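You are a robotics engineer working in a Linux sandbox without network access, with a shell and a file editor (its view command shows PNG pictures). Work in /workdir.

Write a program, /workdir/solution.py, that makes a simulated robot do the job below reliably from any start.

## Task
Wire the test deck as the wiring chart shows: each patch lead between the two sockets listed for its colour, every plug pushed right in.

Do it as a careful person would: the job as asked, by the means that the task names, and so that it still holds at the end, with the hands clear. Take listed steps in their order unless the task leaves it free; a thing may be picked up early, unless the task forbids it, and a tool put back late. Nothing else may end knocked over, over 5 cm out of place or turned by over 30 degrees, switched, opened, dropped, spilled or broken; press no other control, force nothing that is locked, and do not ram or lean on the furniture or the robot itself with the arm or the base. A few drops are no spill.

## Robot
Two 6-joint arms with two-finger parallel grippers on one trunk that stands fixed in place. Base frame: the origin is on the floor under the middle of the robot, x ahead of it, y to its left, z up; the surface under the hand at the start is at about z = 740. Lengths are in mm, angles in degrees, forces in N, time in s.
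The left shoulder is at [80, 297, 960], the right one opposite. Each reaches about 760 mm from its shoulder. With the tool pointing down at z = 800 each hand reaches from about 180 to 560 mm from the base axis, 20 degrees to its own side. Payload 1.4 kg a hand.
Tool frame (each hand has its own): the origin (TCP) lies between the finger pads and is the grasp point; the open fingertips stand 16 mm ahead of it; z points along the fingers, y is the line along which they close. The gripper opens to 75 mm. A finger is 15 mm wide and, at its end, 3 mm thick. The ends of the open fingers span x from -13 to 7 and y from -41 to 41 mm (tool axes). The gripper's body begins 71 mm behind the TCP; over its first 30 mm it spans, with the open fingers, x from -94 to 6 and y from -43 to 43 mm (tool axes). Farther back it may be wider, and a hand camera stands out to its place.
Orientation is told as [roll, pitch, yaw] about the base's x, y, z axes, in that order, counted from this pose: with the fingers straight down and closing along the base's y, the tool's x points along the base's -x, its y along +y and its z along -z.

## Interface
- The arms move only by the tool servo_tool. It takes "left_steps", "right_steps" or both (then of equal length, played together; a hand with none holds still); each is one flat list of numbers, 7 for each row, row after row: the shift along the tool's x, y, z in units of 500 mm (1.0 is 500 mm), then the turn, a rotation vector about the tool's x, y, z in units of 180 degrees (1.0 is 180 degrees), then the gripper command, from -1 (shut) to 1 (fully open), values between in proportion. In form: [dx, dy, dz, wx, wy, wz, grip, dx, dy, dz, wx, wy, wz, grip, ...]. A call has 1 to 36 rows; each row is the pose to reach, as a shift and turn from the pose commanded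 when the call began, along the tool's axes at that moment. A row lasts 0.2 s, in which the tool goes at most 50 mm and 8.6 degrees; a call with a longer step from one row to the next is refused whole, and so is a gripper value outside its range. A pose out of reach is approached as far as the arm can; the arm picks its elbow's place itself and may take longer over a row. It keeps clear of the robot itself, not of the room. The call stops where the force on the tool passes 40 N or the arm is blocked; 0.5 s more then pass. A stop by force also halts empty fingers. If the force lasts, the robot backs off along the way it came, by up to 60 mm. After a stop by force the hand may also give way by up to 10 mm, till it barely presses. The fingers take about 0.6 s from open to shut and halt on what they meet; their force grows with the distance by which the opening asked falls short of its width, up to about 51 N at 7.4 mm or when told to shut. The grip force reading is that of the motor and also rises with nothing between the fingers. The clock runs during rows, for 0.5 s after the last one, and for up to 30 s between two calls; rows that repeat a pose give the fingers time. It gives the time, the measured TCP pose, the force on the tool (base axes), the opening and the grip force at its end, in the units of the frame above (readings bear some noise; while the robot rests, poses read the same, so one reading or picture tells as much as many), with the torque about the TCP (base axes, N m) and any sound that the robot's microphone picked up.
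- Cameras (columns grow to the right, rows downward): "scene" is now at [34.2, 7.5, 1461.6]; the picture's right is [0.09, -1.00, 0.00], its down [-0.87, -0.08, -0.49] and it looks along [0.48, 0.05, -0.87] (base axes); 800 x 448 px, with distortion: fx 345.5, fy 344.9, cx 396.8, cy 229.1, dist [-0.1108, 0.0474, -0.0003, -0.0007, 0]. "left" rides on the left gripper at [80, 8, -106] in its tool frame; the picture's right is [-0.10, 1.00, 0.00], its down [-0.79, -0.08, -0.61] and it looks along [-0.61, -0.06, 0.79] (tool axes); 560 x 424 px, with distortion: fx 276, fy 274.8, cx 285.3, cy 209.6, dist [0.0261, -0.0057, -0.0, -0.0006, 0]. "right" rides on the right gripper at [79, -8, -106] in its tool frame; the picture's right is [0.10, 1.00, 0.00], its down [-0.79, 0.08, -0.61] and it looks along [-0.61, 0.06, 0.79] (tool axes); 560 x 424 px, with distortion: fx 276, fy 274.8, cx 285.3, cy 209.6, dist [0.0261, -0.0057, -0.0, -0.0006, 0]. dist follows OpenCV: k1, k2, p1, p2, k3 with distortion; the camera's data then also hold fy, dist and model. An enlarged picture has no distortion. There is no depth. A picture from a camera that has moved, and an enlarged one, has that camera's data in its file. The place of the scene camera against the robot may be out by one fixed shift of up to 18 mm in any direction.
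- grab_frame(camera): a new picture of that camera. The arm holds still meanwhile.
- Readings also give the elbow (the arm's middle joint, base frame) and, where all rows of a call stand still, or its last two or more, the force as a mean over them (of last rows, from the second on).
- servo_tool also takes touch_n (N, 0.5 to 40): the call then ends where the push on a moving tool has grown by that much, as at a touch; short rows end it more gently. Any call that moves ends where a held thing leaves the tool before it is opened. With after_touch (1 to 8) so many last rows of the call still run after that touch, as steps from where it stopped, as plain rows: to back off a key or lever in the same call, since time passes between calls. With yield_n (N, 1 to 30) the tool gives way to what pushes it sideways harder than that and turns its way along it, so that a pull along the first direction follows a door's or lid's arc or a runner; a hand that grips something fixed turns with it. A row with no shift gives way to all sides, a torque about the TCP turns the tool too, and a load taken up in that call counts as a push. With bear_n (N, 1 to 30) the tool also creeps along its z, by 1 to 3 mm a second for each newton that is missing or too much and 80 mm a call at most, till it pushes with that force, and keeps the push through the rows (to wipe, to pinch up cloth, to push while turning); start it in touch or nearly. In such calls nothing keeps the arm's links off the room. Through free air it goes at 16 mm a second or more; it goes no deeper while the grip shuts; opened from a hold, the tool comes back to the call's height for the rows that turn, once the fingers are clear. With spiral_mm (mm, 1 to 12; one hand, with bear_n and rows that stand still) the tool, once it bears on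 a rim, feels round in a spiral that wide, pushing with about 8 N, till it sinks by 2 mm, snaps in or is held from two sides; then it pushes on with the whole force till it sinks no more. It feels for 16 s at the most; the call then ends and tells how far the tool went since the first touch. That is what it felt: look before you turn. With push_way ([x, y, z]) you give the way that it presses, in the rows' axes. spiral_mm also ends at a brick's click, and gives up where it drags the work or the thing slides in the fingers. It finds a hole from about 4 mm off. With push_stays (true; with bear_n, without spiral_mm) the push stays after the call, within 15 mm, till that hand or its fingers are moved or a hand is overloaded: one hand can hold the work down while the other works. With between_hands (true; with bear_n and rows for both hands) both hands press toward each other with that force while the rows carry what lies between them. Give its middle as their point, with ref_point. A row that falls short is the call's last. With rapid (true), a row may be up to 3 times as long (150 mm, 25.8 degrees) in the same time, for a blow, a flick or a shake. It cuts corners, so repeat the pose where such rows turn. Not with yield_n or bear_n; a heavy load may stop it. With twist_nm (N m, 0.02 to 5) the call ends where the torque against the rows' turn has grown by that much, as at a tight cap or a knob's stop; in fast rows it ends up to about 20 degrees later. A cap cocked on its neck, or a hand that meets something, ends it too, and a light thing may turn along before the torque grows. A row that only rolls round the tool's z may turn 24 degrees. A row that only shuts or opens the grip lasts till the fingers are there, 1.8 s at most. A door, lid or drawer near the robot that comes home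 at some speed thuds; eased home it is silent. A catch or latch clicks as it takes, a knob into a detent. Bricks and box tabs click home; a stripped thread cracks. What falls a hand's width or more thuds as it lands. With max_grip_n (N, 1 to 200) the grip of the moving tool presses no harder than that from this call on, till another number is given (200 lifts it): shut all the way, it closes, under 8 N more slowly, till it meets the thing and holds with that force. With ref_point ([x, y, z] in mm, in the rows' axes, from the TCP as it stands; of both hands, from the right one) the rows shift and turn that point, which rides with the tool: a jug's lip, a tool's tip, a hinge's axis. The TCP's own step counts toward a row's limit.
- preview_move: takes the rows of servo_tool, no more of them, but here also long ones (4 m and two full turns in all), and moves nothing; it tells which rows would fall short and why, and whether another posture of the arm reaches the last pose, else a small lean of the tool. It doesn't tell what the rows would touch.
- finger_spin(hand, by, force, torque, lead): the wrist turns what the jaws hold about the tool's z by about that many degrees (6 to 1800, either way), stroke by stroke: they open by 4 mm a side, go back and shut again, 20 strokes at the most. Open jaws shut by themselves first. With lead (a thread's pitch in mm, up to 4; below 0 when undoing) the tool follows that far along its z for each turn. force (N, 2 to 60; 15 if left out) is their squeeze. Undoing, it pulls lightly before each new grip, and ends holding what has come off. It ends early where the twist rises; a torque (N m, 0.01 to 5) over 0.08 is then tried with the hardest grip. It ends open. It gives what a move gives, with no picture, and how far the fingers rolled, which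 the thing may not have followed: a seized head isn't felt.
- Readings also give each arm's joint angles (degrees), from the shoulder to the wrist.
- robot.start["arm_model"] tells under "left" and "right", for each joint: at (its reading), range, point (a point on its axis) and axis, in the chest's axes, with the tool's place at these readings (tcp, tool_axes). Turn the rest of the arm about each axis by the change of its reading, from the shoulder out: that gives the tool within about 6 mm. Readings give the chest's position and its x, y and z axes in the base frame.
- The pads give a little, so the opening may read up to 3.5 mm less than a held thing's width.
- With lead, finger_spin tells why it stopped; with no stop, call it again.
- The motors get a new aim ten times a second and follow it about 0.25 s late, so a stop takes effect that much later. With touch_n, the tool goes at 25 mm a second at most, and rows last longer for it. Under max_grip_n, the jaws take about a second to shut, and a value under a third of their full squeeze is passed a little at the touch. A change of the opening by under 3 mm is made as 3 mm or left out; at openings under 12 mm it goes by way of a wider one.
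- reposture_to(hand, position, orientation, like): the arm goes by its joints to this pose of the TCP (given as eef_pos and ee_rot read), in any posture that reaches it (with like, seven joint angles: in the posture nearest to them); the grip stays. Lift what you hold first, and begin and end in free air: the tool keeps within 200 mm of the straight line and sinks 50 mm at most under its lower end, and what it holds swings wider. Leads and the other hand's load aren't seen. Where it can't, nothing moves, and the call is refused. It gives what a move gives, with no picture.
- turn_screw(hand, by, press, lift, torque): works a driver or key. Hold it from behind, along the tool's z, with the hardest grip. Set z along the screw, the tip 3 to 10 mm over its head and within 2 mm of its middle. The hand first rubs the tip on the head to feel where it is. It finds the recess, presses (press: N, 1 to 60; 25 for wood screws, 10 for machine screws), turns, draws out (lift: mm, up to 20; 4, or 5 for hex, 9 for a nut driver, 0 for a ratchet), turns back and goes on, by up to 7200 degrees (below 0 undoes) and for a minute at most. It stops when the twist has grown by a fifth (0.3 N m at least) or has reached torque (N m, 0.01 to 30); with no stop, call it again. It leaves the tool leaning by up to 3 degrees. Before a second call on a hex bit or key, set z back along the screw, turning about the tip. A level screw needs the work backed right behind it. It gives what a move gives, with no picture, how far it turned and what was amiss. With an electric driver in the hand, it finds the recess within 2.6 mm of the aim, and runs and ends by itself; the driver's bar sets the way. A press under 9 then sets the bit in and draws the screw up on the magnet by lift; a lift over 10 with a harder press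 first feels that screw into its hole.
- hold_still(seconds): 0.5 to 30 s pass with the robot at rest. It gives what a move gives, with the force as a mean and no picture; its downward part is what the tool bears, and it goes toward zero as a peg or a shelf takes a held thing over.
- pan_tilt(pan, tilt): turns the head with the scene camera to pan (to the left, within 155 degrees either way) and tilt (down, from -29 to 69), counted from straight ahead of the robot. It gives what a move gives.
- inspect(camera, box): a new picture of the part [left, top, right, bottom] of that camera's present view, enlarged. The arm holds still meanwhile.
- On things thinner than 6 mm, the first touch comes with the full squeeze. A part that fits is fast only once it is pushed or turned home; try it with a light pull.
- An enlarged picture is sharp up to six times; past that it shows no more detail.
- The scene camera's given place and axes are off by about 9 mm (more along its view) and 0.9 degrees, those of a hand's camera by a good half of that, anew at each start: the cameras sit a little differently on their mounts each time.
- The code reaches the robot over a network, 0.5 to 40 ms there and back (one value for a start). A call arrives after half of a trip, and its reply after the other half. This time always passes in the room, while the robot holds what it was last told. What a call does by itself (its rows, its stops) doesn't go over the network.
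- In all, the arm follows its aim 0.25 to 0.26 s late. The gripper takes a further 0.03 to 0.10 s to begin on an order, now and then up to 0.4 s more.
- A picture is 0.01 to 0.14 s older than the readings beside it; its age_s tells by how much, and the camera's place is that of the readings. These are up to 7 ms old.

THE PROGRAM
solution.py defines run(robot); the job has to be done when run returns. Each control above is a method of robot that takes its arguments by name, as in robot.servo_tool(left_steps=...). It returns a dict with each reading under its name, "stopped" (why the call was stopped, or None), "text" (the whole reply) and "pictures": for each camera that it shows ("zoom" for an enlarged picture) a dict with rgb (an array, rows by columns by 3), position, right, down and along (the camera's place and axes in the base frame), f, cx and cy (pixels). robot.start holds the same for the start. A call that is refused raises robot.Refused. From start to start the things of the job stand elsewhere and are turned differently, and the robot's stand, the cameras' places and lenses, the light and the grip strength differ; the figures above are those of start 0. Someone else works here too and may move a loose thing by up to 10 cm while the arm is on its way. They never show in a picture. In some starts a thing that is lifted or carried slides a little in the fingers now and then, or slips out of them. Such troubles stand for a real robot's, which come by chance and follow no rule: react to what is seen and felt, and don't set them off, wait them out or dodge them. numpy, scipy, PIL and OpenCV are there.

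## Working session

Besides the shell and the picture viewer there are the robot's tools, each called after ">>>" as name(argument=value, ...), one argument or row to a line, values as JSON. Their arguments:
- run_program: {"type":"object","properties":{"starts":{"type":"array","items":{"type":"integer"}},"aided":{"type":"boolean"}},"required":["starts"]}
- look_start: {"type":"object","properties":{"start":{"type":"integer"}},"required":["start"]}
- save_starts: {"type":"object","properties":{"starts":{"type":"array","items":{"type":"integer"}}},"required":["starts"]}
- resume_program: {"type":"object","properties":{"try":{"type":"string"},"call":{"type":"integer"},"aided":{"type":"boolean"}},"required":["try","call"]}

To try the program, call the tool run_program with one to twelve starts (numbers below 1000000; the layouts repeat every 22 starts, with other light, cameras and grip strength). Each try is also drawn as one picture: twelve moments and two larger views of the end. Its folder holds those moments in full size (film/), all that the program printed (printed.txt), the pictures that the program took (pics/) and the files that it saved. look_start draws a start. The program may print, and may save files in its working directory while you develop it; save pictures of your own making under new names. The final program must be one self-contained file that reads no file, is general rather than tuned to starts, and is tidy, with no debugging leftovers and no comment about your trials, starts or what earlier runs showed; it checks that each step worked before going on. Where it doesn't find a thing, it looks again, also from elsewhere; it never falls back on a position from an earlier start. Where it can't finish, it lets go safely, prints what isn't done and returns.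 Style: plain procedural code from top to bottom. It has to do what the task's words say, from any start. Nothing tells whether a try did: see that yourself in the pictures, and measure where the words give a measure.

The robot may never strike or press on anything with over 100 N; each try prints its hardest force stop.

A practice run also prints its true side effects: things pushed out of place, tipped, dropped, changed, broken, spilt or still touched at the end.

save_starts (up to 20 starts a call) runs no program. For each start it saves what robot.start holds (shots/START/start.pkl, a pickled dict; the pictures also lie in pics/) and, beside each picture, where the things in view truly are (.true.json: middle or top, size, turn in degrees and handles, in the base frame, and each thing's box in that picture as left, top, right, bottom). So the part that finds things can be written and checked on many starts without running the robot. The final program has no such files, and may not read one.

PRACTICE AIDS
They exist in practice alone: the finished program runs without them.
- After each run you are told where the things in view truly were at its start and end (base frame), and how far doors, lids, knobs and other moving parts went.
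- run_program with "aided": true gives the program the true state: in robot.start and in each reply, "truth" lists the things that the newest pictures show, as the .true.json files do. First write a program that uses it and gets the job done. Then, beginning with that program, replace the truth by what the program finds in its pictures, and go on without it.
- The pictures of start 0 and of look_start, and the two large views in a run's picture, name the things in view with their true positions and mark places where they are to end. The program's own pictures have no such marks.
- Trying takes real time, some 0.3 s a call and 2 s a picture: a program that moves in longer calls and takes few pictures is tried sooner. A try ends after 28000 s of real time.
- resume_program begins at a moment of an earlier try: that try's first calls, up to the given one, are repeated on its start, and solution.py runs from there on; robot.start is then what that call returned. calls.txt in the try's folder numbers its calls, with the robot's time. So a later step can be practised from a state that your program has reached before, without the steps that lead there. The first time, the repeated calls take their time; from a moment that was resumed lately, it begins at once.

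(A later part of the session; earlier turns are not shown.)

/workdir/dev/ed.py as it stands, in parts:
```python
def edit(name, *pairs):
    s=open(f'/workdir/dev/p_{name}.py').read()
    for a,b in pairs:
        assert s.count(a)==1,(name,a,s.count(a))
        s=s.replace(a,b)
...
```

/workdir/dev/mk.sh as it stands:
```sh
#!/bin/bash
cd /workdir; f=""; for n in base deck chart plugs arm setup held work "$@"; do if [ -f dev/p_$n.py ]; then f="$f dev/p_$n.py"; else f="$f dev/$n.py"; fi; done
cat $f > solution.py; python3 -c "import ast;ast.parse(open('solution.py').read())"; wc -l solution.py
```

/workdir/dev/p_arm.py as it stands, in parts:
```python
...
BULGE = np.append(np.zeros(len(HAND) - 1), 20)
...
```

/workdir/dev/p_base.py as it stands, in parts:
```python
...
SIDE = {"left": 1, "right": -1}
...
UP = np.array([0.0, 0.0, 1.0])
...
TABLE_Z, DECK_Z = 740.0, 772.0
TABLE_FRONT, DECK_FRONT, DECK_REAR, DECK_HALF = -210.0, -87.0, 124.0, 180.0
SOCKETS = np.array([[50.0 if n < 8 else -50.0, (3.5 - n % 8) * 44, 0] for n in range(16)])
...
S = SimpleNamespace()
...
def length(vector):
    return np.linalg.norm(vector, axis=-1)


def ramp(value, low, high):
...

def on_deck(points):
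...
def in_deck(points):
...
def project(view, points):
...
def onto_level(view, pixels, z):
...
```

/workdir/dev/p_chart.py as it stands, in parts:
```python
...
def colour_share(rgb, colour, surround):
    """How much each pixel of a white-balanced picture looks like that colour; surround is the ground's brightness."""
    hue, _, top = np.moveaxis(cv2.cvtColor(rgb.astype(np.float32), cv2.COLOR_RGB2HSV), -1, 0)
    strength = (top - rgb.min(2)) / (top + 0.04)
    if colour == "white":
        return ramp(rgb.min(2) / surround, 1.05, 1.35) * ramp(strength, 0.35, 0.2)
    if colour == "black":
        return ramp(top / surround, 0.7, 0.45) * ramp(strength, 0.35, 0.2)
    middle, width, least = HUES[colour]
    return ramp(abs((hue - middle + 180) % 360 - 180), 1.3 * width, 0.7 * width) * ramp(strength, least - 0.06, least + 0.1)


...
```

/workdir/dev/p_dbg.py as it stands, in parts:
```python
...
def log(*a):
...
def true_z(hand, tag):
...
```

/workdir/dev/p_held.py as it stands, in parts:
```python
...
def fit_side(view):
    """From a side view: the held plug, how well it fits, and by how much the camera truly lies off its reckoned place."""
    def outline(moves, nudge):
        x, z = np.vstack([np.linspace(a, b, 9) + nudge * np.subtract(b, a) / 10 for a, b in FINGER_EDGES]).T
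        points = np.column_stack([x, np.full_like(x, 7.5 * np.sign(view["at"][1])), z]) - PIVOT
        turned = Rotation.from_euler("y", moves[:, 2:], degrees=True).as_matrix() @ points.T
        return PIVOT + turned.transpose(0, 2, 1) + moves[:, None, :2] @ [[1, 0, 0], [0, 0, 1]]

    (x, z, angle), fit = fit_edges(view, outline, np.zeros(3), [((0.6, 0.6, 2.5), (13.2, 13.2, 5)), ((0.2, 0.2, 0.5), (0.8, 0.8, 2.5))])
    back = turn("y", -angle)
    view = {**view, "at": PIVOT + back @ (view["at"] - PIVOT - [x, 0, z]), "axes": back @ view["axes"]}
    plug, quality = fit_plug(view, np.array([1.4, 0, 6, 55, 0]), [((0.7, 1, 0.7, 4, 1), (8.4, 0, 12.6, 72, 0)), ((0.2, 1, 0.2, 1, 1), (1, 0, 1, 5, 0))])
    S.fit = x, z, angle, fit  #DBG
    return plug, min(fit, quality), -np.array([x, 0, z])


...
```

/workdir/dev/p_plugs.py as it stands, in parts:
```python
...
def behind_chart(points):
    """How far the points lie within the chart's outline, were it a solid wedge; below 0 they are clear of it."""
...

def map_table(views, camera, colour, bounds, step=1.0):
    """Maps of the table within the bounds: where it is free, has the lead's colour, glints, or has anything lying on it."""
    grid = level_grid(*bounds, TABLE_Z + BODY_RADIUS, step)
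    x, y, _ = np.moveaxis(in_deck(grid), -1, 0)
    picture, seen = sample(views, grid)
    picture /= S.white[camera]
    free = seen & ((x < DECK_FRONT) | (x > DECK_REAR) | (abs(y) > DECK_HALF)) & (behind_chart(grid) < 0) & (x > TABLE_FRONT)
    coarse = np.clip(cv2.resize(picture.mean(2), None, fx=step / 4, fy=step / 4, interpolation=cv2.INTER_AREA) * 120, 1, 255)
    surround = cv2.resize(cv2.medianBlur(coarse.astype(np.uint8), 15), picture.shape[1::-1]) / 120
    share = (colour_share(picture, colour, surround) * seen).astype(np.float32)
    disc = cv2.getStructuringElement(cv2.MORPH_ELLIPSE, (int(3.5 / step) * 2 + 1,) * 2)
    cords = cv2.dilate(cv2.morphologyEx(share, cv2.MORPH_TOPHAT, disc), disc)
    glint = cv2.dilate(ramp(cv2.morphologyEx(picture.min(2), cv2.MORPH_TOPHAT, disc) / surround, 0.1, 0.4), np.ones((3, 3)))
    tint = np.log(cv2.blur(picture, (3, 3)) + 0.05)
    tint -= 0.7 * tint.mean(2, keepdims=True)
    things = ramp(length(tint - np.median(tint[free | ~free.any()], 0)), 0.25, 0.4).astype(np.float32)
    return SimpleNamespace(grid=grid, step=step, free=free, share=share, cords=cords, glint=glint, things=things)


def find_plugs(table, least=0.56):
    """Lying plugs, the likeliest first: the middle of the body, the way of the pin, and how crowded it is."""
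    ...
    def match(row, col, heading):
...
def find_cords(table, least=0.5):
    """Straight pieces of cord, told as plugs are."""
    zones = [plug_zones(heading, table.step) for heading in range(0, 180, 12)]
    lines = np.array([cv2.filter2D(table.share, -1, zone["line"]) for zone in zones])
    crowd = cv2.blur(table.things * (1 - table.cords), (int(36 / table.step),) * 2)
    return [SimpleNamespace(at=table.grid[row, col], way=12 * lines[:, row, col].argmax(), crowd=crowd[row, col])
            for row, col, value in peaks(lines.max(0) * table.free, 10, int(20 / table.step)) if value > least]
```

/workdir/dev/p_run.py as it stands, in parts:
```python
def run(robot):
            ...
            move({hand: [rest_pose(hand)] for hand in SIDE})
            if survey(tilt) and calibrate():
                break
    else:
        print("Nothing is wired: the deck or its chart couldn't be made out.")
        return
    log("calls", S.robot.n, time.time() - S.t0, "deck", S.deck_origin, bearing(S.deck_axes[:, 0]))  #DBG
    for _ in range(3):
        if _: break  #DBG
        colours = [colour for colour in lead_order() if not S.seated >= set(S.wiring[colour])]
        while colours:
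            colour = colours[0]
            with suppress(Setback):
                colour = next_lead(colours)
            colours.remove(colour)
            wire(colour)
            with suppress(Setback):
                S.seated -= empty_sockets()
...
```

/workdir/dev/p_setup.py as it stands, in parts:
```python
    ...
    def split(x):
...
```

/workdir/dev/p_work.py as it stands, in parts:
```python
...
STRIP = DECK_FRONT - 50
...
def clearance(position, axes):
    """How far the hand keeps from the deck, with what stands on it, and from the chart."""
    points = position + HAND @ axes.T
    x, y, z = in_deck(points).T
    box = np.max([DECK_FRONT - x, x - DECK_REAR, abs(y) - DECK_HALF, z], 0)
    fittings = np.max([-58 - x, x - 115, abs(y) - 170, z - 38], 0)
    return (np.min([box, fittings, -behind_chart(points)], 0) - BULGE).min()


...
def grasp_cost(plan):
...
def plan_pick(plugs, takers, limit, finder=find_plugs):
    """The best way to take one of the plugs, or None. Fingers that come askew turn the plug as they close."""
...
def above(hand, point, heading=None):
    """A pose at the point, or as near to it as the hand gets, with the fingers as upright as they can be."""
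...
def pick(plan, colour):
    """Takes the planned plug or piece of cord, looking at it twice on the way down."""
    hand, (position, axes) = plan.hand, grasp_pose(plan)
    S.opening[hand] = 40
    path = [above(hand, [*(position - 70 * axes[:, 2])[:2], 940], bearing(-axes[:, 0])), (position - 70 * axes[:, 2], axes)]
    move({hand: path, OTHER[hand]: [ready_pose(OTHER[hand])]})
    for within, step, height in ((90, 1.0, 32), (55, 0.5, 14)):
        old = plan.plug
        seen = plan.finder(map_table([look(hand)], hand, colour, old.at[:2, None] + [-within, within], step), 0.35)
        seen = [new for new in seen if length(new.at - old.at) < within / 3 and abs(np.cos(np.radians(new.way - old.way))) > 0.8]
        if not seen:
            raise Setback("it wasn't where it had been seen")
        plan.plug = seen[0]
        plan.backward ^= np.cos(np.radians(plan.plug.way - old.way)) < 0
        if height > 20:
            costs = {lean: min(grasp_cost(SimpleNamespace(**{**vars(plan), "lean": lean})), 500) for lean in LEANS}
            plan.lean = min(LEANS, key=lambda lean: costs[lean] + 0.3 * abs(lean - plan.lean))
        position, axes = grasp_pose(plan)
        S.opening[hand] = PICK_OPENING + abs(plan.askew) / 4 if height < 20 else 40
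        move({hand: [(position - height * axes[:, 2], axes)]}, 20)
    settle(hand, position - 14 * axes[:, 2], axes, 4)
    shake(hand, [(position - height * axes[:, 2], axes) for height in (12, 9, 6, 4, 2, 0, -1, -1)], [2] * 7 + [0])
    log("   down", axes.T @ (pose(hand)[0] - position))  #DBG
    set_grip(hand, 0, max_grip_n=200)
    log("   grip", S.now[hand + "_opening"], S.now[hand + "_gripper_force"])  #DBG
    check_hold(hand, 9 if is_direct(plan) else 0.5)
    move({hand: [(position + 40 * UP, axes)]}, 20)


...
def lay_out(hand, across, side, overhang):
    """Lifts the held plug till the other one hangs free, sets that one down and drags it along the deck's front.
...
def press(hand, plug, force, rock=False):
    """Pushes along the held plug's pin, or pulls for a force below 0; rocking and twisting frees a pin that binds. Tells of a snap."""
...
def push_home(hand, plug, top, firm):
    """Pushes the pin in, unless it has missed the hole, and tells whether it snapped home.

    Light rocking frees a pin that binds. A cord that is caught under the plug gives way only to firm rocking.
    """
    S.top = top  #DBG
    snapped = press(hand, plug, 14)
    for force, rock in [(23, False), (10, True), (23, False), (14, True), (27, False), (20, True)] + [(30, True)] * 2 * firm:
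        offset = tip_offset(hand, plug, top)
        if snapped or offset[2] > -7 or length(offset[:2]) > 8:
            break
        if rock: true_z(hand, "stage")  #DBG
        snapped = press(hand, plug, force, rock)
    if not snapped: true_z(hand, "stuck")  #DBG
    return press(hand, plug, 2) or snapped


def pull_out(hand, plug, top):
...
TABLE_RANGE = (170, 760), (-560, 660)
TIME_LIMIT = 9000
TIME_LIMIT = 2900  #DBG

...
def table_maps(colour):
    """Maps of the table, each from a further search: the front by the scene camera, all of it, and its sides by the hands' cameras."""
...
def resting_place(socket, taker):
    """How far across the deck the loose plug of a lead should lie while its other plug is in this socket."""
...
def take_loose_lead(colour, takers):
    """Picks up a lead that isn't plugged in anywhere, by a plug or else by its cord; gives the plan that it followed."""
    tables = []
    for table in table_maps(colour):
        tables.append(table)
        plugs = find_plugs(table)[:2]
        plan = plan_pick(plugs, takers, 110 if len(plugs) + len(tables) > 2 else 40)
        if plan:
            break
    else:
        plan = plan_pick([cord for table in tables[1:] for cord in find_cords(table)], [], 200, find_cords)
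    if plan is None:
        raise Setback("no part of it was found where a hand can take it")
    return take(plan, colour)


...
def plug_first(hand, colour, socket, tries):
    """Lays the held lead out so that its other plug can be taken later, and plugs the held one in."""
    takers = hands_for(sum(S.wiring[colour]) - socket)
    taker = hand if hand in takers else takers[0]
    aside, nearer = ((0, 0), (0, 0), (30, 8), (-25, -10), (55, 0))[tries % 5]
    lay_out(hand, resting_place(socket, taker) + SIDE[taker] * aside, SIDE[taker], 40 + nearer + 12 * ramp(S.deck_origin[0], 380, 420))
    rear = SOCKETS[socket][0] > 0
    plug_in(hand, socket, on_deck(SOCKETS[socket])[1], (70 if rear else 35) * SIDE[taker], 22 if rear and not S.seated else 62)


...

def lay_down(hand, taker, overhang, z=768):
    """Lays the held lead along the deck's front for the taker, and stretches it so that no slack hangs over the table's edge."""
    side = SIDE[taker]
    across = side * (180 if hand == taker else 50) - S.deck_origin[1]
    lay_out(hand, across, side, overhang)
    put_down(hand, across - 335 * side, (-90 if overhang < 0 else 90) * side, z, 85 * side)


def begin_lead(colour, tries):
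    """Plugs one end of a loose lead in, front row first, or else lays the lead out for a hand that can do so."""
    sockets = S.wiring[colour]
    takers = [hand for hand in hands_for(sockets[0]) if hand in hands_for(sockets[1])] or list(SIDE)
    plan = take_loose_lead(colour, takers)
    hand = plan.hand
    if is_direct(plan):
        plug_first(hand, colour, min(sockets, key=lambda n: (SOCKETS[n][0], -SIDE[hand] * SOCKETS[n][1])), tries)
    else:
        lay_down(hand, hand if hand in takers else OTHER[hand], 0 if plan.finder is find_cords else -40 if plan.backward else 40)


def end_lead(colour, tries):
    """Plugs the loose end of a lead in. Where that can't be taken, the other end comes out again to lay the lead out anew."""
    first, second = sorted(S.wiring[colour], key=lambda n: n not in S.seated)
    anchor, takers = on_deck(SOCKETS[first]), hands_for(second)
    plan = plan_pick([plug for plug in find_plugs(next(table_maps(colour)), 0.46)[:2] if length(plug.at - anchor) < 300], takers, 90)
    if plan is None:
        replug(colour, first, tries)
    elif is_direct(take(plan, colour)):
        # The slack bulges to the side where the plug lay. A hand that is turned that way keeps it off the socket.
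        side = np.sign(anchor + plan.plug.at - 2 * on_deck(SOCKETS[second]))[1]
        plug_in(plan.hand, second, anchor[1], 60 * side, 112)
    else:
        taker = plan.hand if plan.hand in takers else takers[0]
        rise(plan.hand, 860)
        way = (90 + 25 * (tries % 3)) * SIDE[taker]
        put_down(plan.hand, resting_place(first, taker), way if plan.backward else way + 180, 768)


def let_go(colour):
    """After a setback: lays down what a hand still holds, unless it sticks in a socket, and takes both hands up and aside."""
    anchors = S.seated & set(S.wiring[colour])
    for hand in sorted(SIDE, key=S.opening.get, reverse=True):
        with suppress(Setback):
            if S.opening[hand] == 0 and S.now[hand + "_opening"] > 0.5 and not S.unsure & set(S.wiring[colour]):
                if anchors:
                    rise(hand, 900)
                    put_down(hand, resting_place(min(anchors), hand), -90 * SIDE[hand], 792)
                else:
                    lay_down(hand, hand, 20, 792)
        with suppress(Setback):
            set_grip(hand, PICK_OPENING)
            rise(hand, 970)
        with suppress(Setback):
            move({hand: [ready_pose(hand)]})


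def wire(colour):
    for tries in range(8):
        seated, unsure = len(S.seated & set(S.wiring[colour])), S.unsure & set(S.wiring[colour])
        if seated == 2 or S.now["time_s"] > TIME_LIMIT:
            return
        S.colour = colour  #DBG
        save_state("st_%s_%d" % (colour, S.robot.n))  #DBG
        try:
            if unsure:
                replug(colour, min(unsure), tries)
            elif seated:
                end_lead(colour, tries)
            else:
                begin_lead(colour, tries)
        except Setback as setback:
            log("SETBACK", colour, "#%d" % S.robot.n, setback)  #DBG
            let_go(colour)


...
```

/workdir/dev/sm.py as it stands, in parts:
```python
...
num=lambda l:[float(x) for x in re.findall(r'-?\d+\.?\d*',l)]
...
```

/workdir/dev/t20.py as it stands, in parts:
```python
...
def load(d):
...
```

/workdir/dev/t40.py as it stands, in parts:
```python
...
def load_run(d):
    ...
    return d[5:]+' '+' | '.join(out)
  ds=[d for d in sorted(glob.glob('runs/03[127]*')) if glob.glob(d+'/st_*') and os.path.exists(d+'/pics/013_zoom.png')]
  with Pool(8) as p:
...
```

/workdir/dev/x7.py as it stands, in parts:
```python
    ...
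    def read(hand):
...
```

View /workdir/dev/v.png

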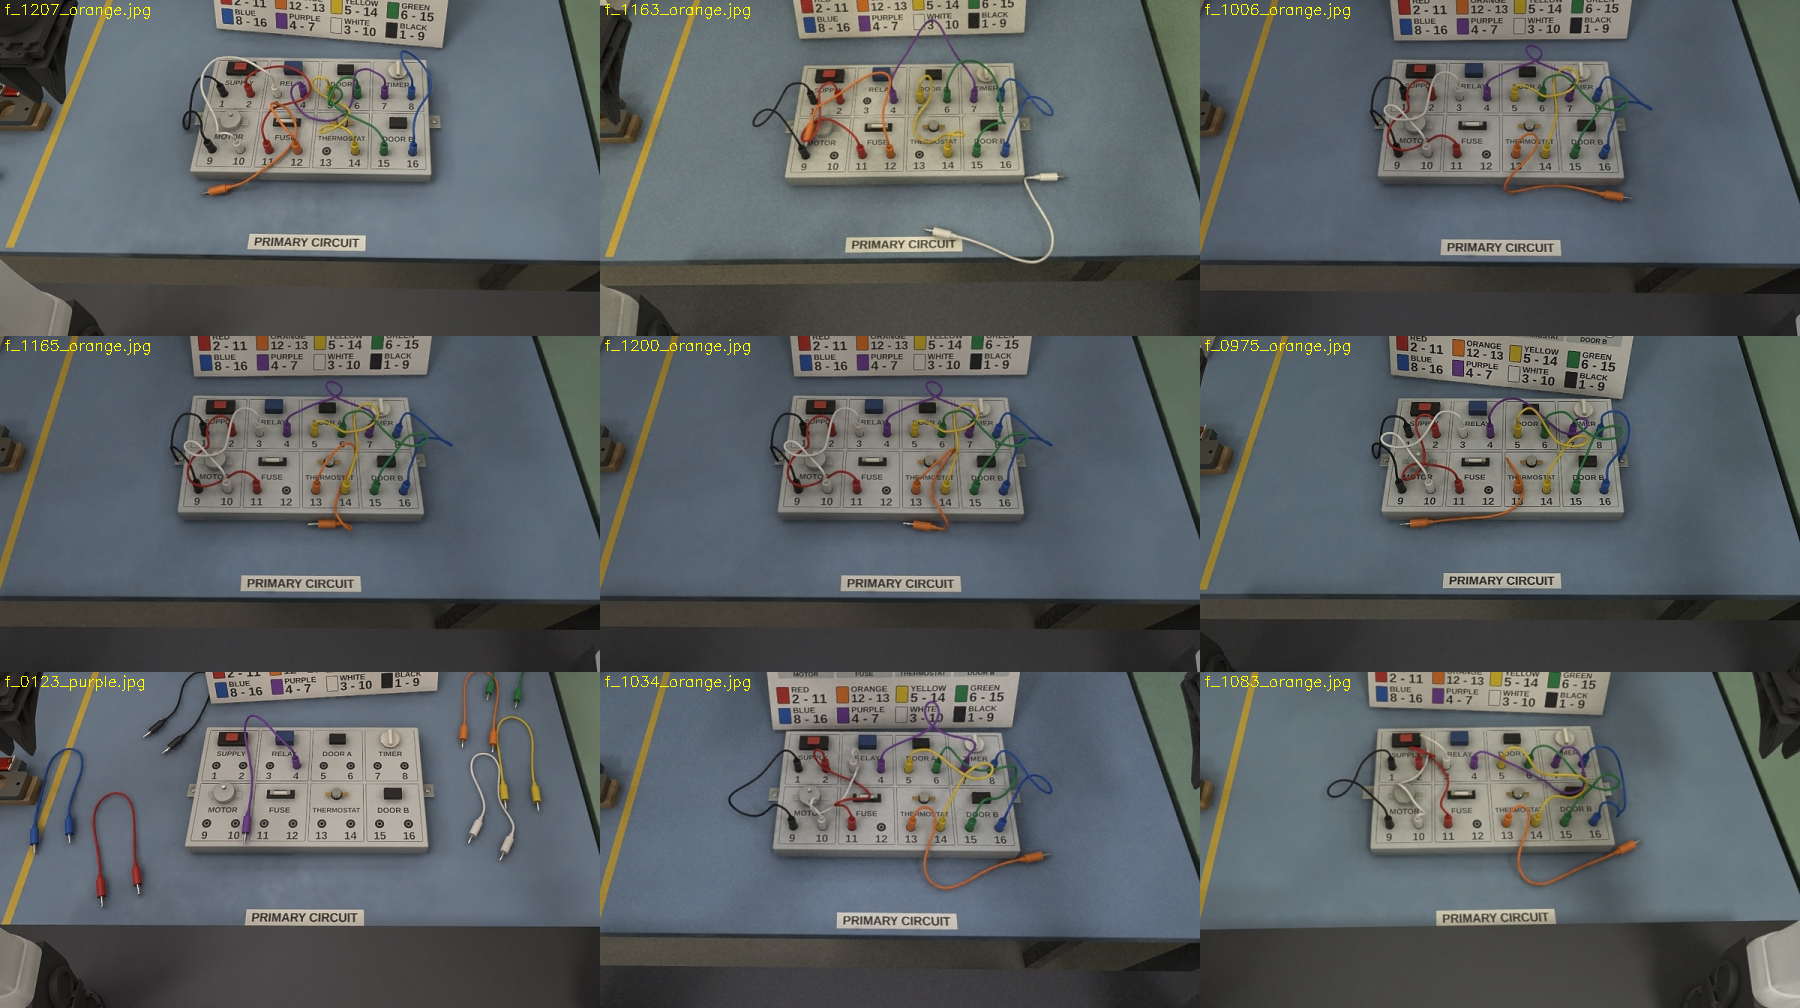

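```bash
cd /workdir && python3 - <<'E'
import glob,re,pickle,numpy as np,collections
R=collections.defaultdict(list)
for d in sorted(glob.glob('runs/037*')):
    st=pickle.load(open(sorted(glob.glob(d+'/st_*'))[0],'rb')); o,A=st['deck_origin'],st['deck_axes']
    L=open(d+'/log.txt').read().split('\n'); last=None; un=False
    for i,l in enumerate(L):
        if re.match(r'[a-z]+ t=',l): last=l
        if l.startswith('   seat') and L[i+1].startswith('   plugs'):
            m=re.search(r'plugs (\w+) ([\d.]+) (-?\d+),(-?\d+) w(-?\d+)',L[i+1]); c=last.split()[0]
            if m and float(m[2])>.45:
                p=(np.array([float(m[3]),float(m[4]),0])-o)@A; s='%d/%d'%(p[0],p[1])
            else: s='none'
            R[c].append('%d:%s%s%s'%(o[0],s,'u' if 'UNPL' in last else '','!' if 'UNPLUG' in L[i+2] else ''))
for c in R: print(c,*sorted(R[c]))
E
```

```text
black 373:-75/231 403:-120/251 407:-103/279 413:-120/263 416:-129/227 430:-116/232 430:-131/229 436:-87/310 437:-96/233 441:-112/271 491:-120/215
red 360:-121/154u 360:-135/113 373:-138/142 403:-142/126 407:-67/231 413:-96/264 416:-86/237 430:-103/181 430:-139/162 436:-151/207 437:-129/178 441:-126/210 491:-139/193
white 360:-140/186 373:-144/69 403:-117/170 407:-134/10 413:-123/238 416:-126/229 430:-129/226 436:-152/-33 437:-116/231 441:-132/241 491:-138/180
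purple 360:-123/72u 360:none! 373:-134/-192 403:-125/46 403:-159/104u 407:-121/-178 413:-85/-254 416:-126/64 430:-118/101 430:-121/47 436:-117/-141 437:-96/-232 441:-124/-31 491:-115/117
blue 360:-73/-222 373:-103/-234 403:-146/-111 407:-97/-223 413:-115/-239 416:-125/-238 430:-103/-240 430:-109/-240 436:-112/-234 437:-96/-263 441:-99/-267 491:-132/-247
green 360:-46/-257 373:-123/-195 403:-124/74 407:-65/-271 413:-114/-216 416:-72/-280 430:-100/-197 430:-65/-252 436:-127/-199 437:-134/-199 441:-84/-215 491:-136/75
yellow 360:-69/-225 373:-135/-217 403:-121/53 407:-129/-157 413:-139/-188 416:-120/-162 430:-101/-205 430:-134/37 436:-118/-187 437:-130/-164 441:-120/-184 491:-140/55
orange 360:-55/226 373:-81/-204 403:-105/140! 403:-122/106u 407:-86/-205 413:-104/-166! 413:-110/-59u 413:-93/-39! 413:-95/-31u! 416:-139/119 430:-115/145 430:-131/123u 430:none! 436:-132/-120 437:-131/-123u 437:-92/127! 441:-136/196 491:-121/132
```

```bash
cd /workdir && for f in base chart plugs held work run; do cp dev/p_$f.py dev/p_${f}_037.bak; done; cat dev/ed.py; python3 - <<'E'
import os; os.chdir('/workdir')
exec(open('dev/ed.py').read())
edit('chart',("return ramp(top / surround, 0.7, 0.45) * ramp(strength, 0.35, 0.2)","return ramp(top / surround + 2 * strength, 1.02, 0.82)"))
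edit('base',("TABLE_FRONT, DECK_FRONT, DECK_REAR, DECK_HALF = -210.0, -87.0, 124.0, 180.0","TABLE_FRONT, TABLE_RIGHT = -210.0, -440.0\nDECK_FRONT, DECK_REAR, DECK_HALF = -87.0, 124.0, 180.0"))
edit('plugs',
("""def map_table(views""","""def beside_deck(points):
    x, y, _ = np.moveaxis(in_deck(points), -1, 0)
    return (x < DECK_FRONT) | (x > DECK_REAR) | (abs(y) > DECK_HALF)


def map_table(views"""),
("""    free = seen & ((x < DECK_FRONT) | (x > DECK_REAR) | (abs(y) > DECK_HALF)) & (behind_chart(grid) < 0) & (x > TABLE_FRONT)
""","""    unhidden = np.all([beside_deck(onto_level(view, project(view, grid), DECK_Z)) for view in views[:1]], 0)
    free = seen & unhidden & beside_deck(grid) & (behind_chart(grid) < 0) & (x > TABLE_FRONT) & (y > TABLE_RIGHT)
"""),
("""cv2.filter2D(table.share, -1, zone["line"])""","""cv2.filter2D(table.share * table.cords, -1, zone["line"])"""))
edit('held',("np.array([1.4, 0, 6, 55, 0]), [((0.7, 1, 0.7, 4, 1), (8.4, 0, 12.6, 72, 0))","np.array([1.4, 0, 8, 55, 0]), [((0.7, 1, 0.7, 4, 1), (8.4, 0, 14.7, 72, 0))"))
edit('work',
('''    """How far the hand keeps from the deck, with what stands on it, and from the chart."""''','''    """How far the hand keeps from the deck, with its fittings and the cords that rise from its plugs, and from the chart."""'''),
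("""    return (np.min([box, fittings, -behind_chart(points)], 0) - BULGE).min()
""","""    x, y, z = ((on_deck(SOCKETS[list(S.seated)] + 46 * UP) - position) @ axes).T
    plugs = np.max([abs(x + 44) - 50, abs(y) - 45, z + 71], 0)
    return min((np.min([box, fittings, -behind_chart(points)], 0) - BULGE).min(), plugs.min(initial=99))
"""),
("old.at[:2, None] + [-within, within], step), 0.35)","old.at[:2, None] + [-within, within], step), 0.25)"),
("""    if not snapped: true_z(hand, "stuck")  #DBG
""","""    if not snapped: true_z(hand, "stuck")  #DBG
    if snapped:
        press(hand, plug, 22)
"""),
("""    aside, nearer = ((0, 0), (0, 0), (30, 8), (-25, -10), (55, 0))[tries % 5]
    lay_out(hand, resting_place(socket, taker) + SIDE[taker] * aside, SIDE[taker], 40 + nearer + 12 * ramp(S.deck_origin[0], 380, 420))""",
"""    aside, nearer = ((0, 0), (0, 0), (30, 8), (-25, -10), (55, 15))[tries % 5]
    lay_out(hand, resting_place(socket, taker) + SIDE[taker] * aside, SIDE[taker], 40 + nearer + 20 * ramp(S.deck_origin[0], 375, 415))"""),
("""def lay_down(hand, taker, overhang, z=768):""","""def lay_down(hand, taker, overhang, tries, z=768):"""),
("""    across = side * (180 if hand == taker else 50) - S.deck_origin[1]
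""","""    across = side * ((180 if hand == taker else 50) + (0, 40, 20)[tries % 3]) - S.deck_origin[1]
"""),
("0 if plan.finder is find_cords else -40 if plan.backward else 40)","0 if plan.finder is find_cords else -30 if plan.backward else 30, tries)"),
("def let_go(colour):","def let_go(colour, tries):"),
("lay_down(hand, hand, 20, 792)","lay_down(hand, hand, 20, tries, 792)"),
("            let_go(colour)","            let_go(colour, tries)"),
("""        plan = plan_pick([cord for table in tables[1:] for cord in find_cords(table)], [], 200, find_cords)
""","""        plan = (plan_pick([plug for table in tables[1:] for plug in find_plugs(table, 0.46)[:2]], takers, 80)
                or plan_pick([cord for table in tables[1:] for cord in find_cords(table)], [], 200, find_cords))
"""))
E
```

```text
def edit(name, *pairs):
    s=open(f'/workdir/dev/p_{name}.py').read()
    for a,b in pairs:
        assert s.count(a)==1,(name,a,s.count(a))
        s=s.replace(a,b)
    open(f'/workdir/dev/p_{name}.py','w').write(s)
```

```bash
cd /workdir && python3 - <<'E'
import os; os.chdir('/workdir')
exec(open('dev/ed.py').read())
edit('plugs',
("""    unhidden = np.all([beside_deck(onto_level(view, project(view, grid), DECK_Z)) for view in views[:1]], 0)
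    free = seen & unhidden & beside_deck(grid) & (behind_chart(grid) < 0) & (x > TABLE_FRONT) & (y > TABLE_RIGHT)
""","""    free = seen & beside_deck(grid) & (behind_chart(grid) < 0) & (x > TABLE_FRONT) & (y > TABLE_RIGHT)
    for eye in np.unique([view["at"] for view in views], axis=0):
        free &= beside_deck(grid + (eye - grid) * (DECK_Z - grid[0, 0, 2]) / (eye[2] - grid[0, 0, 2]))
"""))
E
dev/mk.sh dbg run; OMP_NUM_THREADS=1 sed -i 's/Pool(8)/Pool(2)/' dev/t40.py; sed -i "s/sorted(glob.glob('runs\/03\[127\]\*')) if glob.glob(d+'\/st_\*') and/sorted(glob.glob('runs\/03[27]*')) if glob.glob(d+'\/st_*') and/" dev/t40.py;  OMP_NUM_THREADS=1 python3 dev/t40.py
```

```text
1537 solution.py
032_start44 red 95 92 19 | ora 91 86 18 | yel 93 93 38 | gre 93 85 26 | blu 95 92 28 | pur 88 87 23 | whi 82 80 38 | bla 82 77 30
032_start45 red 99 98 24 | ora 93 92 21 | yel 95 94 42 | gre 89 89 27 | blu 93 90 22 | pur 94 93 24 | whi 90 89 30 | bla 92 89 25
032_start46 red 95 95 21 | ora 93 90 17 | yel 93 91 44 | gre 93 92 23 | blu 93 92 26 | pur 95 92 25 | whi 78 75 32 | bla 93 89 26
032_start47 red 95 94 20 | ora 93 90 19 | yel 95 92 42 | gre 93 90 25 | blu 90 83 28 | pur 91 90 24 | whi 91 81 38 | bla 91 89 17
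032_start48 red 98 93 19 | ora 95 92 19 | yel 93 92 37 | gre 93 92 26 | blu 92 92 24 | pur 96 92 27 | whi 88 85 30 | bla 94 91 18
032_start49 red 95 93 24 | ora 91 90 20 | yel 94 93 37 | gre 90 86 27 | blu 92 78 26 | pur 92 92 31 | whi 92 90 38 | bla 89 88 21
032_start50 red 99 98 20 | ora 94 93 21 | yel 95 93 36 | gre 93 80 29 | blu 95 95 20 | pur 97 96 22 | whi 90 89 36 | bla 94 91 33
032_start51 red 97 97 18 | ora 93 86 17 | yel 98 97 39 | gre 87 81 24 | blu 98 94 23 | pur 97 90 25 | whi 88 86 37 | bla 92 90 23
032_start52 red 94 94 18 | ora 92 91 20 | yel 95 94 36 | gre 87 87 25 | blu 93 90 22 | pur 93 92 22 | whi 86 85 32 | bla 93 83 34
032_start59 red 96 95 19 | ora 95 94 20 | yel 96 95 38 | gre 91 91 23 | blu 94 91 18 | pur 94 90 29 | whi 87 82 36 | bla 93 89 36
032_start64 red 95 86 18 | ora 95 94 17 | yel 95 88 37 | gre 95 92 25 | blu 94 94 26 | pur 91 81 22 | whi 90 85 36 | bla 89 88 14
037_start53 red 98 95 18 | ora 92 91 19 | yel 94 94 48 | gre 89 87 30 | blu 98 91 25 | pur 97 97 22 | whi 87 79 38 | bla 96 95 33
037_start54 red 94 91 24 | ora 90 88 20 | yel 95 94 45 | gre 94 93 24 | blu 96 94 24 | pur 92 91 30 | whi 87 86 32 | bla 96 95 25
037_start55 red 94 94 24 | ora 95 95 20 | yel 95 95 43 | gre 94 94 24 | blu 96 93 22 | pur 95 94 22 | whi 85 83 30 | bla 93 87 21
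037_start56 red 95 95 23 | ora 94 93 20 | yel 95 95 35 | gre 91 89 29 | blu 91 90 24 | pur 93 92 32 | whi 89 88 35 | bla 88 88 23
037_start57 red 92 85 19 | ora 95 91 19 | yel 93 90 42 | gre 90 90 27 | blu 98 98 21 | pur 93 90 28 | whi 87 83 33 | bla 94 92 16
037_start60 red 91 82 19 | ora 95 93 20 | yel 96 93 44 | gre 85 83 25 | blu 99 96 23 | pur 94 93 23 | whi 87 86 36 | bla 96 95 32
037_start61 red 93 86 19 | ora 92 90 18 | yel 93 93 41 | gre 93 93 24 | blu 94 93 18 | pur 91 90 29 | whi 89 87 30 | bla 93 91 38
037_start63 red 99 98 24 | ora 96 91 18 | yel 94 93 56 | gre 90 89 26 | blu 96 91 23 | pur 88 84 34 | whi 84 69 38 | bla 82 79 16
037_start68 red 95 92 21 | ora 96 92 17 | yel 94 92 41 | gre 94 93 23 | blu 92 92 23 | pur 93 92 24 | whi 84 80 16 | bla 84 82 30
037_start69 red 97 92 19 | ora 93 89 16 | yel 96 95 45 | gre 91 89 18 | blu 90 84 29 | pur 92 91 25 | whi 88 87 38 | bla 89 88 16
037_start71 red 93 90 24 | ora 92 91 21 | yel 94 94 35 | gre 90 85 26 | blu 87 78 26 | pur 91 91 31 | whi 93 92 33 | bla 88 88 29
037_start72 red 98 98 18 | ora 93 93 19 | yel 94 93 36 | gre 87 87 28 | blu 95 93 19 | pur 96 96 23 | whi 94 92 33 | bla 92 88 17
```

```bash
cd /workdir && cat > dev/t45.py <<'E'
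exec(open('dev/t40.py').read().split("if __name__")[0])
import re
from multiprocessing import Pool
def one(d):
    out=[]
    sts=sorted((int(f.split('_')[-1][:-4]),f) for f in glob.glob(d+'/st_*'))
    L=open(d+'/log.txt').read().split('\n')
    for i,l in enumerate(L):
        m=re.match(r'(\w+) t=\d+ #(\d+) (\w+) (-?\d+) (-?\d+)a?(-?\d+)? (\w+) (\w+) find_plugs cost ([\d.]+) \[(.*)\] (-?\d+)',l)
        if not m or m[8]!='True': continue
        n=int(m[2]); vars(S).update(pickle.load(open(max(s for s in sts if s[0]<=n)[1],'rb'))); S.failed=[]
        plug=SimpleNamespace(at=on_deck([*np.array(m[10].split(),float),-26]),way=int(m[11]),crowd=0)
        plan=SimpleNamespace(plug=plug,hand=m[3],lean=int(m[4]),roll=int(m[5]),askew=int(m[6] or 0),backward=False,takers=[m[3]])
        new=grasp_cost(plan); keep=S.seated; S.seated=set(); old=grasp_cost(plan); S.seated=keep
        if new>old+3:
            b=plan_pick([plug],[m[3]],200); dn=[x for x in L[i:i+5] if x.startswith('   down')]
            out.append('%s %s #%d l%s r%s %s w%s old %.0f new %.0f %s -> %s'%(d[-2:],m[1],n,m[4],m[5],m[10],m[11],old,new,dn[0][8:] if dn else '',b and (b.hand,b.lean,b.roll,b.askew,b.backward,round(grasp_cost(b)))))
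    return out
with Pool(2) as p:
    for o in p.imap(one,sorted(glob.glob('runs/037*'))):
        for l in o: print(l)
for d in sorted(glob.glob('runs/037*')):
    load_run(d); out=[]
    for socket,hand,taker in ((8,'left','left'),(11,'left','left'),(12,'right','right'),(3,'left','right'),(13,'left','left'),(15,'right','right')):
        side=SIDE[taker]; across=resting_place(socket,taker); over=40+20*ramp(S.deck_origin[0],375,415)
        e=[]
        for o,z in ((70, 1090), (0, 990), (-195, 930)):
            want=on_deck([STRIP-over,across+side*o,z-DECK_Z]); p,a=above(hand,want,0); e.append('%d/%d'%(length(p-want),np.degrees(np.arccos(-a[2,2]))))
        out.append(','.join(e))
    print(d[-2:],S.deck_origin[:2].round(),*out)
E
OMP_NUM_THREADS=1 python3 dev/t45.py
```

```text
60 red #465 l-6 r0 -137.9  142.3 w196 old 16 new inf [  1.3  -0.4 -10.9] -> ('left', -12, -15, 25, False, 36)
60 red #483 l-12 r-15 -139.   137.3 w200 old 26 new inf [  0.8   0.3 -12.7] -> ('left', -12, -15, 25, False, 29)
60 red #501 l-6 r0 -140.   134.4 w200 old 13 new inf [ 0.7 -0.6 -9.8] -> ('left', -12, -15, 25, False, 26)
60 white #620 l-6 r0 -144.    68.4 w184 old 16 new inf [-4.5 -2.6 -8.3] -> ('left', 18, -15, 25, True, 79)
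53 [407. -47.] 49/29,0/0,0/0 30/29,0/0,0/0 50/29,0/0,0/0 0/40,0/10,0/0 0/29,0/0,0/10 19/29,9/0,0/0
54 [431.  68.] 0/29,9/10,0/0 50/29,10/10,0/0 10/29,0/10,0/0 0/29,0/10,0/0 39/29,0/0,0/0 50/29,0/10,0/0
55 [403. 102.] 0/29,0/0,0/0 19/29,9/0,0/0 0/29,0/10,0/10 0/19,0/0,0/0 60/29,0/0,0/0 29/29,0/0,0/0
56 [431.  57.] 0/29,0/10,0/0 39/29,9/0,0/0 9/29,0/10,0/0 0/29,0/10,0/0 40/29,0/0,0/0 50/29,0/10,0/0
57 [414. -11.] 49/29,0/0,0/0 29/29,0/0,0/0 59/29,0/0,0/0 0/40,0/10,0/0 0/29,0/0,0/10 9/29,9/0,0/0
60 [374. -74.] 79/29,0/10,0/0 9/29,0/10,0/0 70/29,39/0,0/0 0/40,0/19,0/0 0/29,0/10,0/10 0/29,0/0,0/0
61 [417.  68.] 0/29,0/0,0/0 59/29,0/0,0/0 9/29,0/0,0/0 0/29,0/10,0/0 40/29,0/0,0/0 60/29,0/0,0/0
63 [492. 114.] 0/29,0/10,0/0 0/29,0/10,0/0 0/29,0/10,0/10 0/29,0/10,0/0 0/29,0/10,0/0 0/29,0/10,0/0
68 [360.  59.] 0/29,19/0,0/0 80/29,29/0,0/0 29/29,0/0,0/0 0/29,0/0,0/0 70/29,0/0,0/0 90/29,10/0,0/0
69 [442.  58.] 0/29,10/10,0/0 49/29,10/10,0/0 0/29,0/0,0/0 0/29,0/10,0/0 30/29,0/10,0/0 59/29,0/0,0/0
71 [438.  23.] 30/29,20/0,0/0 49/29,0/10,0/0 40/29,0/10,0/0 0/29,0/10,0/0 0/29,0/0,0/0 49/29,20/10,0/0
72 [437. -61.] 49/29,0/10,0/0 0/29,0/10,0/10 39/29,0/0,0/0 0/50,0/19,0/0 0/29,0/10,0/19 0/29,0/0,0/0
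```

```bash
cd /workdir && grep -hE "pop|thud|click|crack" runs/037*/trace.txt | awk '{print $6, $NF}' | sort | uniq -c; grep -E "thud" runs/037*/trace.txt | cut -c1-170 | head; grep -h snap runs/037*/trace.txt | awk '{print $6}' | sort | uniq -c; grep -h "stopped in" runs/037*/trace.txt | cut -c1-200; cat dev/names.py
```

```text
      9 pull_out pop
    197 push_home
#621 t953.5 r1392 r n8 pick p[ 299.9 -279.9  755.9] e[ 0.5  0.2 92.1] F[-0.8  0.5  0.9] op23.6 gf0  stopped in row 8 (right hand): the force on the tool passed its limit at 40 N (the readings are from
#294 t452.7 r637 l n3 pick p[295.8 157.6 796.3] e[ 0.3  0.7 -2. ] F[-1.3  0.8 -1.9] op0.0 gf44  stopped in row 3 (left hand): the held thing left the tool; the commanded pose is now the measured one 
#1092 t1715.5 r2669 r n3 set_grip p[ 297.3 -278.4  768.6] e[ -0.4 -12.7  89. ] F[ 0.  -0.5  4.3] op15.4 gf0 {'max_grip_n': 200} stopped in row 1 (right hand): the force on the tool passed its limit at
#208 t287.4 r418 l n3 set_grip p[638.3 296.7 772.9] e[-16.1 -19.5  29.2] F[-1.8 -0.3  0.9] op0.0 gf40 {'max_grip_n': 200} stopped in row 2 (left hand): the force on the tool passed its limit at 40 N (
#292 t421.8 r576 l n4 pick p[354.  304.4 798.1] e[  0.1  -6.2 -40.1] F[-0.6  0.3 -0.7] op0.0 gf46  stopped in row 4 (left hand): the held thing left the tool; the commanded pose is now the measured on
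import ast, builtins, sys, symtable
src = open(sys.argv[1] if len(sys.argv) > 1 else 'solution.py').read()
top = symtable.symtable(src, 'x', 'exec')
defined = {s.get_name() for s in top.get_symbols() if s.is_assigned() or s.is_imported() or s.is_namespace()}
used = set()
def walk(t):
    for s in t.get_symbols():
        if s.is_referenced() and (s.is_global() or t is top):
            used.add(s.get_name())
            if s.get_name() not in defined and not hasattr(builtins, s.get_name()):
                print('UNDEFINED', s.get_name(), 'in', t.get_name())
        if t is not top and t.get_type() == 'function' and s.is_local() and not s.is_referenced() and not s.get_name().startswith(('_', '.')):
            if not any(s.get_name() in [x.get_name() for x in c.get_symbols() if x.is_free()] for c in allkids(t)):
                print('unused local', s.get_name(), 'in', t.get_name())
    for c in t.get_children(): walk(c)
def allkids(t):
    for c in t.get_children():
        yield c
        yield from allkids(c)
walk(top)
print('unused globals', sorted(defined - used))
attrs = {}
for n in ast.walk(ast.parse(src)):
    if isinstance(n, ast.Attribute) and isinstance(n.value, ast.Name) and n.value.id == 'S':
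        attrs.setdefault(n.attr, set()).add(type(n.ctx).__name__)
print({k: v for k, v in attrs.items() if len(v) < 2})
```

```bash
cd /workdir && sed -n 20,93p dev/p_chart.py
```

```text
    return ramp(abs((hue - middle + 180) % 360 - 180), 1.3 * width, 0.7 * width) * ramp(strength, least - 0.06, least + 0.1)


def number_shape(ink):
    """A printed number, cut to its bounds and brought to a standard size, with its width over its height."""
    _, parts, boxes, _ = cv2.connectedComponentsWithStats((ink > 0.5).astype(np.uint8))
    digits = np.isin(parts, [n for n, box in enumerate(boxes) if n and box[3] > 28 and box[2] > 8])
    if not digits.any():
        return np.zeros(576), 1.0
    x, y, width, height = cv2.boundingRect(digits.astype(np.uint8))
    shape = cv2.GaussianBlur(cv2.resize(ink[y:y + height, x:x + width], (24, 24), interpolation=cv2.INTER_AREA), (0, 0), 1).ravel()
    shape -= shape.mean()
    return shape / (length(shape) + 1e-6), width / height


def ink_of(picture):
    light = picture.mean(2)
    return ramp(light, np.percentile(light, 80), np.percentile(light, 3)).astype(np.float32)


def find_swatches(picture):
    """The middles of the legend's eight colour fields, upper row first, in a picture of 2 pixels a mm."""
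    low = cv2.GaussianBlur(picture.min(2), (0, 0), 0.7)
    paper = cv2.morphologyEx(low, cv2.MORPH_CLOSE, np.ones((61, 61)))
    for level in (0.85, 0.9, 0.8, 0.75, 0.7):
        outlines, _ = cv2.findContours((low < level * paper).astype(np.uint8), cv2.RETR_LIST, cv2.CHAIN_APPROX_SIMPLE)
        found = []
        for outline in outlines:
            middle, sides, _ = cv2.minAreaRect(outline)
            _, _, width, height = cv2.boundingRect(outline)
            boxlike = cv2.contourArea(outline) > 0.85 * sides[0] * sides[1]
            if boxlike and 30 < width < 60 and 50 < height < 85 and all(np.hypot(*np.subtract(middle, m)) > 20 for m in found):
                found.append(middle)
        if len(found) == 8:
            found = np.array(found)
            slope = np.linalg.svd(found - found.mean(0))[2][0]
            rows = found[np.argsort(found[:, 1] - found[:, 0] * slope[1] / slope[0])].reshape(2, 4, 2)
            return np.vstack([row[np.argsort(row[:, 0])] for row in rows])
    return None


def read_chart(views):
    """Each colour's two sockets (counted from 0) and the chart's two lower corners, or None."""
    rise, across = np.meshgrid(np.arange(170, -70, -0.5), np.arange(300, -300, -0.5), indexing="ij")
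    grid = on_deck(np.dstack([190 + 0.34 * rise, across, 0.94 * rise - 32]))
    picture, _ = sample(views, grid)
    swatches = find_swatches(picture)
    if swatches is None:
        return None
    cells = np.array([[90 + 288 * (n % 4), 90 + 117 * (n // 4)] for n in range(8)], float)
    square = cv2.findHomography(swatches, cells)[0]
    legend = cv2.warpPerspective(picture, square, (1230, 300))
    legend /= np.median(legend.reshape(-1, 3), 0)
    shades, numbers = [], []
    for x, y in cells.astype(int):
        shades.append(np.median(legend[y - 25:y + 25, x - 15:x + 15].reshape(-1, 3), 0))
        ink = ink_of(legend[y - 10:y + 54, x + 36:x + 246])
        boxes = cv2.connectedComponentsWithStats((ink > 0.5).astype(np.uint8))[2]
        dashes = [box for box in boxes[1:] if box[3] < 16 and box[2] > 7 and 18 < box[1] < 45]
        if not dashes:
            return None
        numbers += [number_shape(half) for half in np.hsplit(ink, [dashes[0][0] + dashes[0][2] // 2])]
    printed = [number_shape(ink_of(sample(views, on_deck(socket + level_grid((-28, -10), (-13, 13), 0, 1 / 3)))[0])) for socket in SOCKETS]
    likeness = np.array([[a @ b - 0.3 * abs(np.log(p / q)) for b, q in printed] for a, p in numbers])
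    rows, sockets = linear_sum_assignment(-likeness)
    fits = np.array([colour_share(np.array([shades]), colour, 0.7)[0] for colour in COLOURS])
    _, fields = linear_sum_assignment(-fits)
    log('chart', likeness[rows, sockets].min(), (likeness.argmax(1) == sockets).all(), fits[range(8), fields].min())  #DBG
    if likeness[rows, sockets].min() < 0.5:
        return None
    ends = cv2.perspectiveTransform(np.array([[[20.0, 280], [1230, 280]]]), np.linalg.inv(square))[0]
    on_plane = np.array([grid[0, 0] + (grid[0, 1] - grid[0, 0]) * u + (grid[1, 0] - grid[0, 0]) * v for u, v in ends])
    corners = onto_level(views[0], project(views[0], on_plane), TABLE_Z)
    return {colour: tuple(sockets[2 * n:2 * n + 2]) for colour, n in zip(COLOURS, fields)}, corners
```

```bash
cd /workdir && python3 - <<'E'
import os; os.chdir('/workdir')
exec(open('dev/ed.py').read())
edit('work',
("""    plan = plan_pick([plug for plug in find_plugs(next(table_maps(colour)), 0.46)[:2] if length(plug.at - anchor) < 300], takers, 90)
""","""    for least, table in zip((0.46, 0.56, 0.6, 0.6), table_maps(colour)):
        plugs = [plug for plug in find_plugs(table, least)[:2] if length(plug.at - anchor) < 300]
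        if plugs:
            break
    plan = plan_pick(plugs, takers, 90)
"""),
("TIME_LIMIT = 9000\nTIME_LIMIT = 2900  #DBG","TIME_LIMIT = 5400\nTIME_LIMIT = 3400  #DBG"),
("""            let_go(colour, tries)""","""            print(f"Setback with the {colour} lead: {setback}.")
            let_go(colour, tries)"""))
edit('run',("        if _: break  #DBG\n",""))
edit('work',("""            log("SETBACK", colour, "#%d" % S.robot.n, setback)  #DBG
            print(f"Setback with the {colour} lead: {setback}.")
""","""            log("SETBACK", colour, "#%d" % S.robot.n, setback)  #DBG
            print(f"Setback with the {colour} lead: {setback}.")
"""))
E
cat > dev/final.sh <<'E'
#!/bin/bash
cd /workdir; for n in base deck chart plugs arm setup held work run; do cat dev/p_$n.py; done | grep -v '#DBG' > ${1:-solution.py}; python3 dev/names.py ${1:-solution.py}; wc -l ${1:-solution.py}
E
chmod +x dev/final.sh; dev/final.sh dev/final.py; dev/mk.sh dbg run; python3 dev/names.py; cat dev/sm.py
```

```text
unused local printed in read_chart
unused local a in read_chart
unused local p in read_chart
unused local least in find_plugs
unused local least in find_cords
unused local crowd in find_cords
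unused local pace in move
unused local origin in move
unused local start in move
unused local origin in shake
unused local start in shake
unused local down in fit_edges
unused local right in fit_edges
unused local strengths in fit_edges
unused local nudge in outline
unused local takers in plan_pick
unused local finder in plan_pick
unused local across in lay_out
unused local side in lay_out
unused local across in put_down
unused local heading in put_down
unused local centre in turn_by_pin
unused local inward in find_hole
unused globals ['run']
{}
1421 dev/final.py
1541 solution.py
unused local printed in read_chart
unused local a in read_chart
unused local p in read_chart
unused local least in find_plugs
unused local least in find_cords
unused local crowd in find_cords
unused local pace in move
unused local origin in move
unused local start in move
unused local origin in shake
unused local start in shake
unused local down in fit_edges
unused local right in fit_edges
unused local strengths in fit_edges
unused local nudge in outline
unused local takers in plan_pick
unused local finder in plan_pick
unused local across in lay_out
unused local side in lay_out
unused local across in put_down
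unused local heading in put_down
unused local centre in turn_by_pin
unused local inward in find_hole
unused local p in held_truth
unused local R in held_truth
unused globals ['LOG', 'held_log', 'load_state', 'run']
{}
import sys,re,glob
num=lambda l:[float(x) for x in re.findall(r'-?\d+\.?\d*',l)]
# one line per step
args=[a for a in sys.argv[1:] if not a.startswith('-')]; only='-b' in sys.argv
for d in sorted(sum([glob.glob(f'runs/{a}*') for a in args],[])):
    out=[];cur='';head='';n_ok=0
    for l in open(f'{d}/log.txt'):
        if l.startswith('calls'): head=' '.join(l.split()[4:]).replace('772. ]','')
        elif re.match(r'[a-z]+ t=',l):
            if cur: out.append(cur)
            w=l.split(); n=num(l.split('cost')[-1])
            cur=f'{w[0][:3]} {w[2]} '+('UNPLUG' if 'UNPLUG' in l else f'{w[3][0]}{w[4]}{"" if w[5]=="0" else "r"+w[5]}{"b" if w[6]=="True" else ""}{"" if w[7]=="True" else "X"}{"C" if "cords" in l else ""} c{n[0]:.0f}({n[1]:.0f},{n[2]:.0f},w{n[3]:.0f})')
        elif l.startswith('   side'): n=num(l); cur+=f' |{n[1]:.0f},{n[2]:.0f},{n[3]:.0f}'+(f'q{n[4]*100:.0f}' if n[4]<.38 else '')
        elif l.startswith('   pin'): cur+=' p%.1f'%num(l)[0]
        elif l.startswith('   regrip'): cur+=' RG'
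        elif l.startswith('   aim'): cur+=' %d>'%num(l)[3]
        elif l.startswith('   socket') and num(l)[0]<4: cur+=' m%d'%num(l)[0]
        elif l.startswith('   ring'): cur+='C' if num(l)[1]>.22 else ''
        elif l.startswith('   seat') or l.startswith('   stuck'): cur+='(%s%d)'%(l[3:5],num(l)[1]-781) if num(l)[1]!=781 else ''
        elif l.startswith('   feel'): cur+='f'
        elif l.startswith('   pull'): cur+='^'
        elif l.startswith('   push') and not l.startswith('   push 2 '): cur+='!' if 'snap' in l else '.'
        elif l.startswith('SETBACK'): cur+=' SB'+' '.join(l.split()[2:])[:48]
        elif l.startswith('END'): head+=' '+' '.join(l.split()[2:])
    out.append(cur)
    keep=[c for c in out if not only or 'SB' in c or 'UNPLUG' in c or c.count('>')>1 or c.count('|')>2 or 'RG' in c]
    print('==',d[5:],head,f'steps {len(out)}'); print('\n'.join(keep))
```

```bash
cd /workdir && python3 - <<'E'
s=open('dev/sm.py').read()
s=s.replace("if num(l)[1]!=781 else ''","if num(l)[1] not in (781,-1) else ''")
s=s.replace("not l.startswith('   push 2 ')","not l.startswith(('   push 2 ','   push 22 '))")
s=s.replace("c.count('|')>2 or 'RG' in c]","c.count('|')>3 or '(se' in c]")
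open('dev/sm.py','w').write(s)
E
cp solution.py dev/sol_038.py
```

```text
(no output)
```

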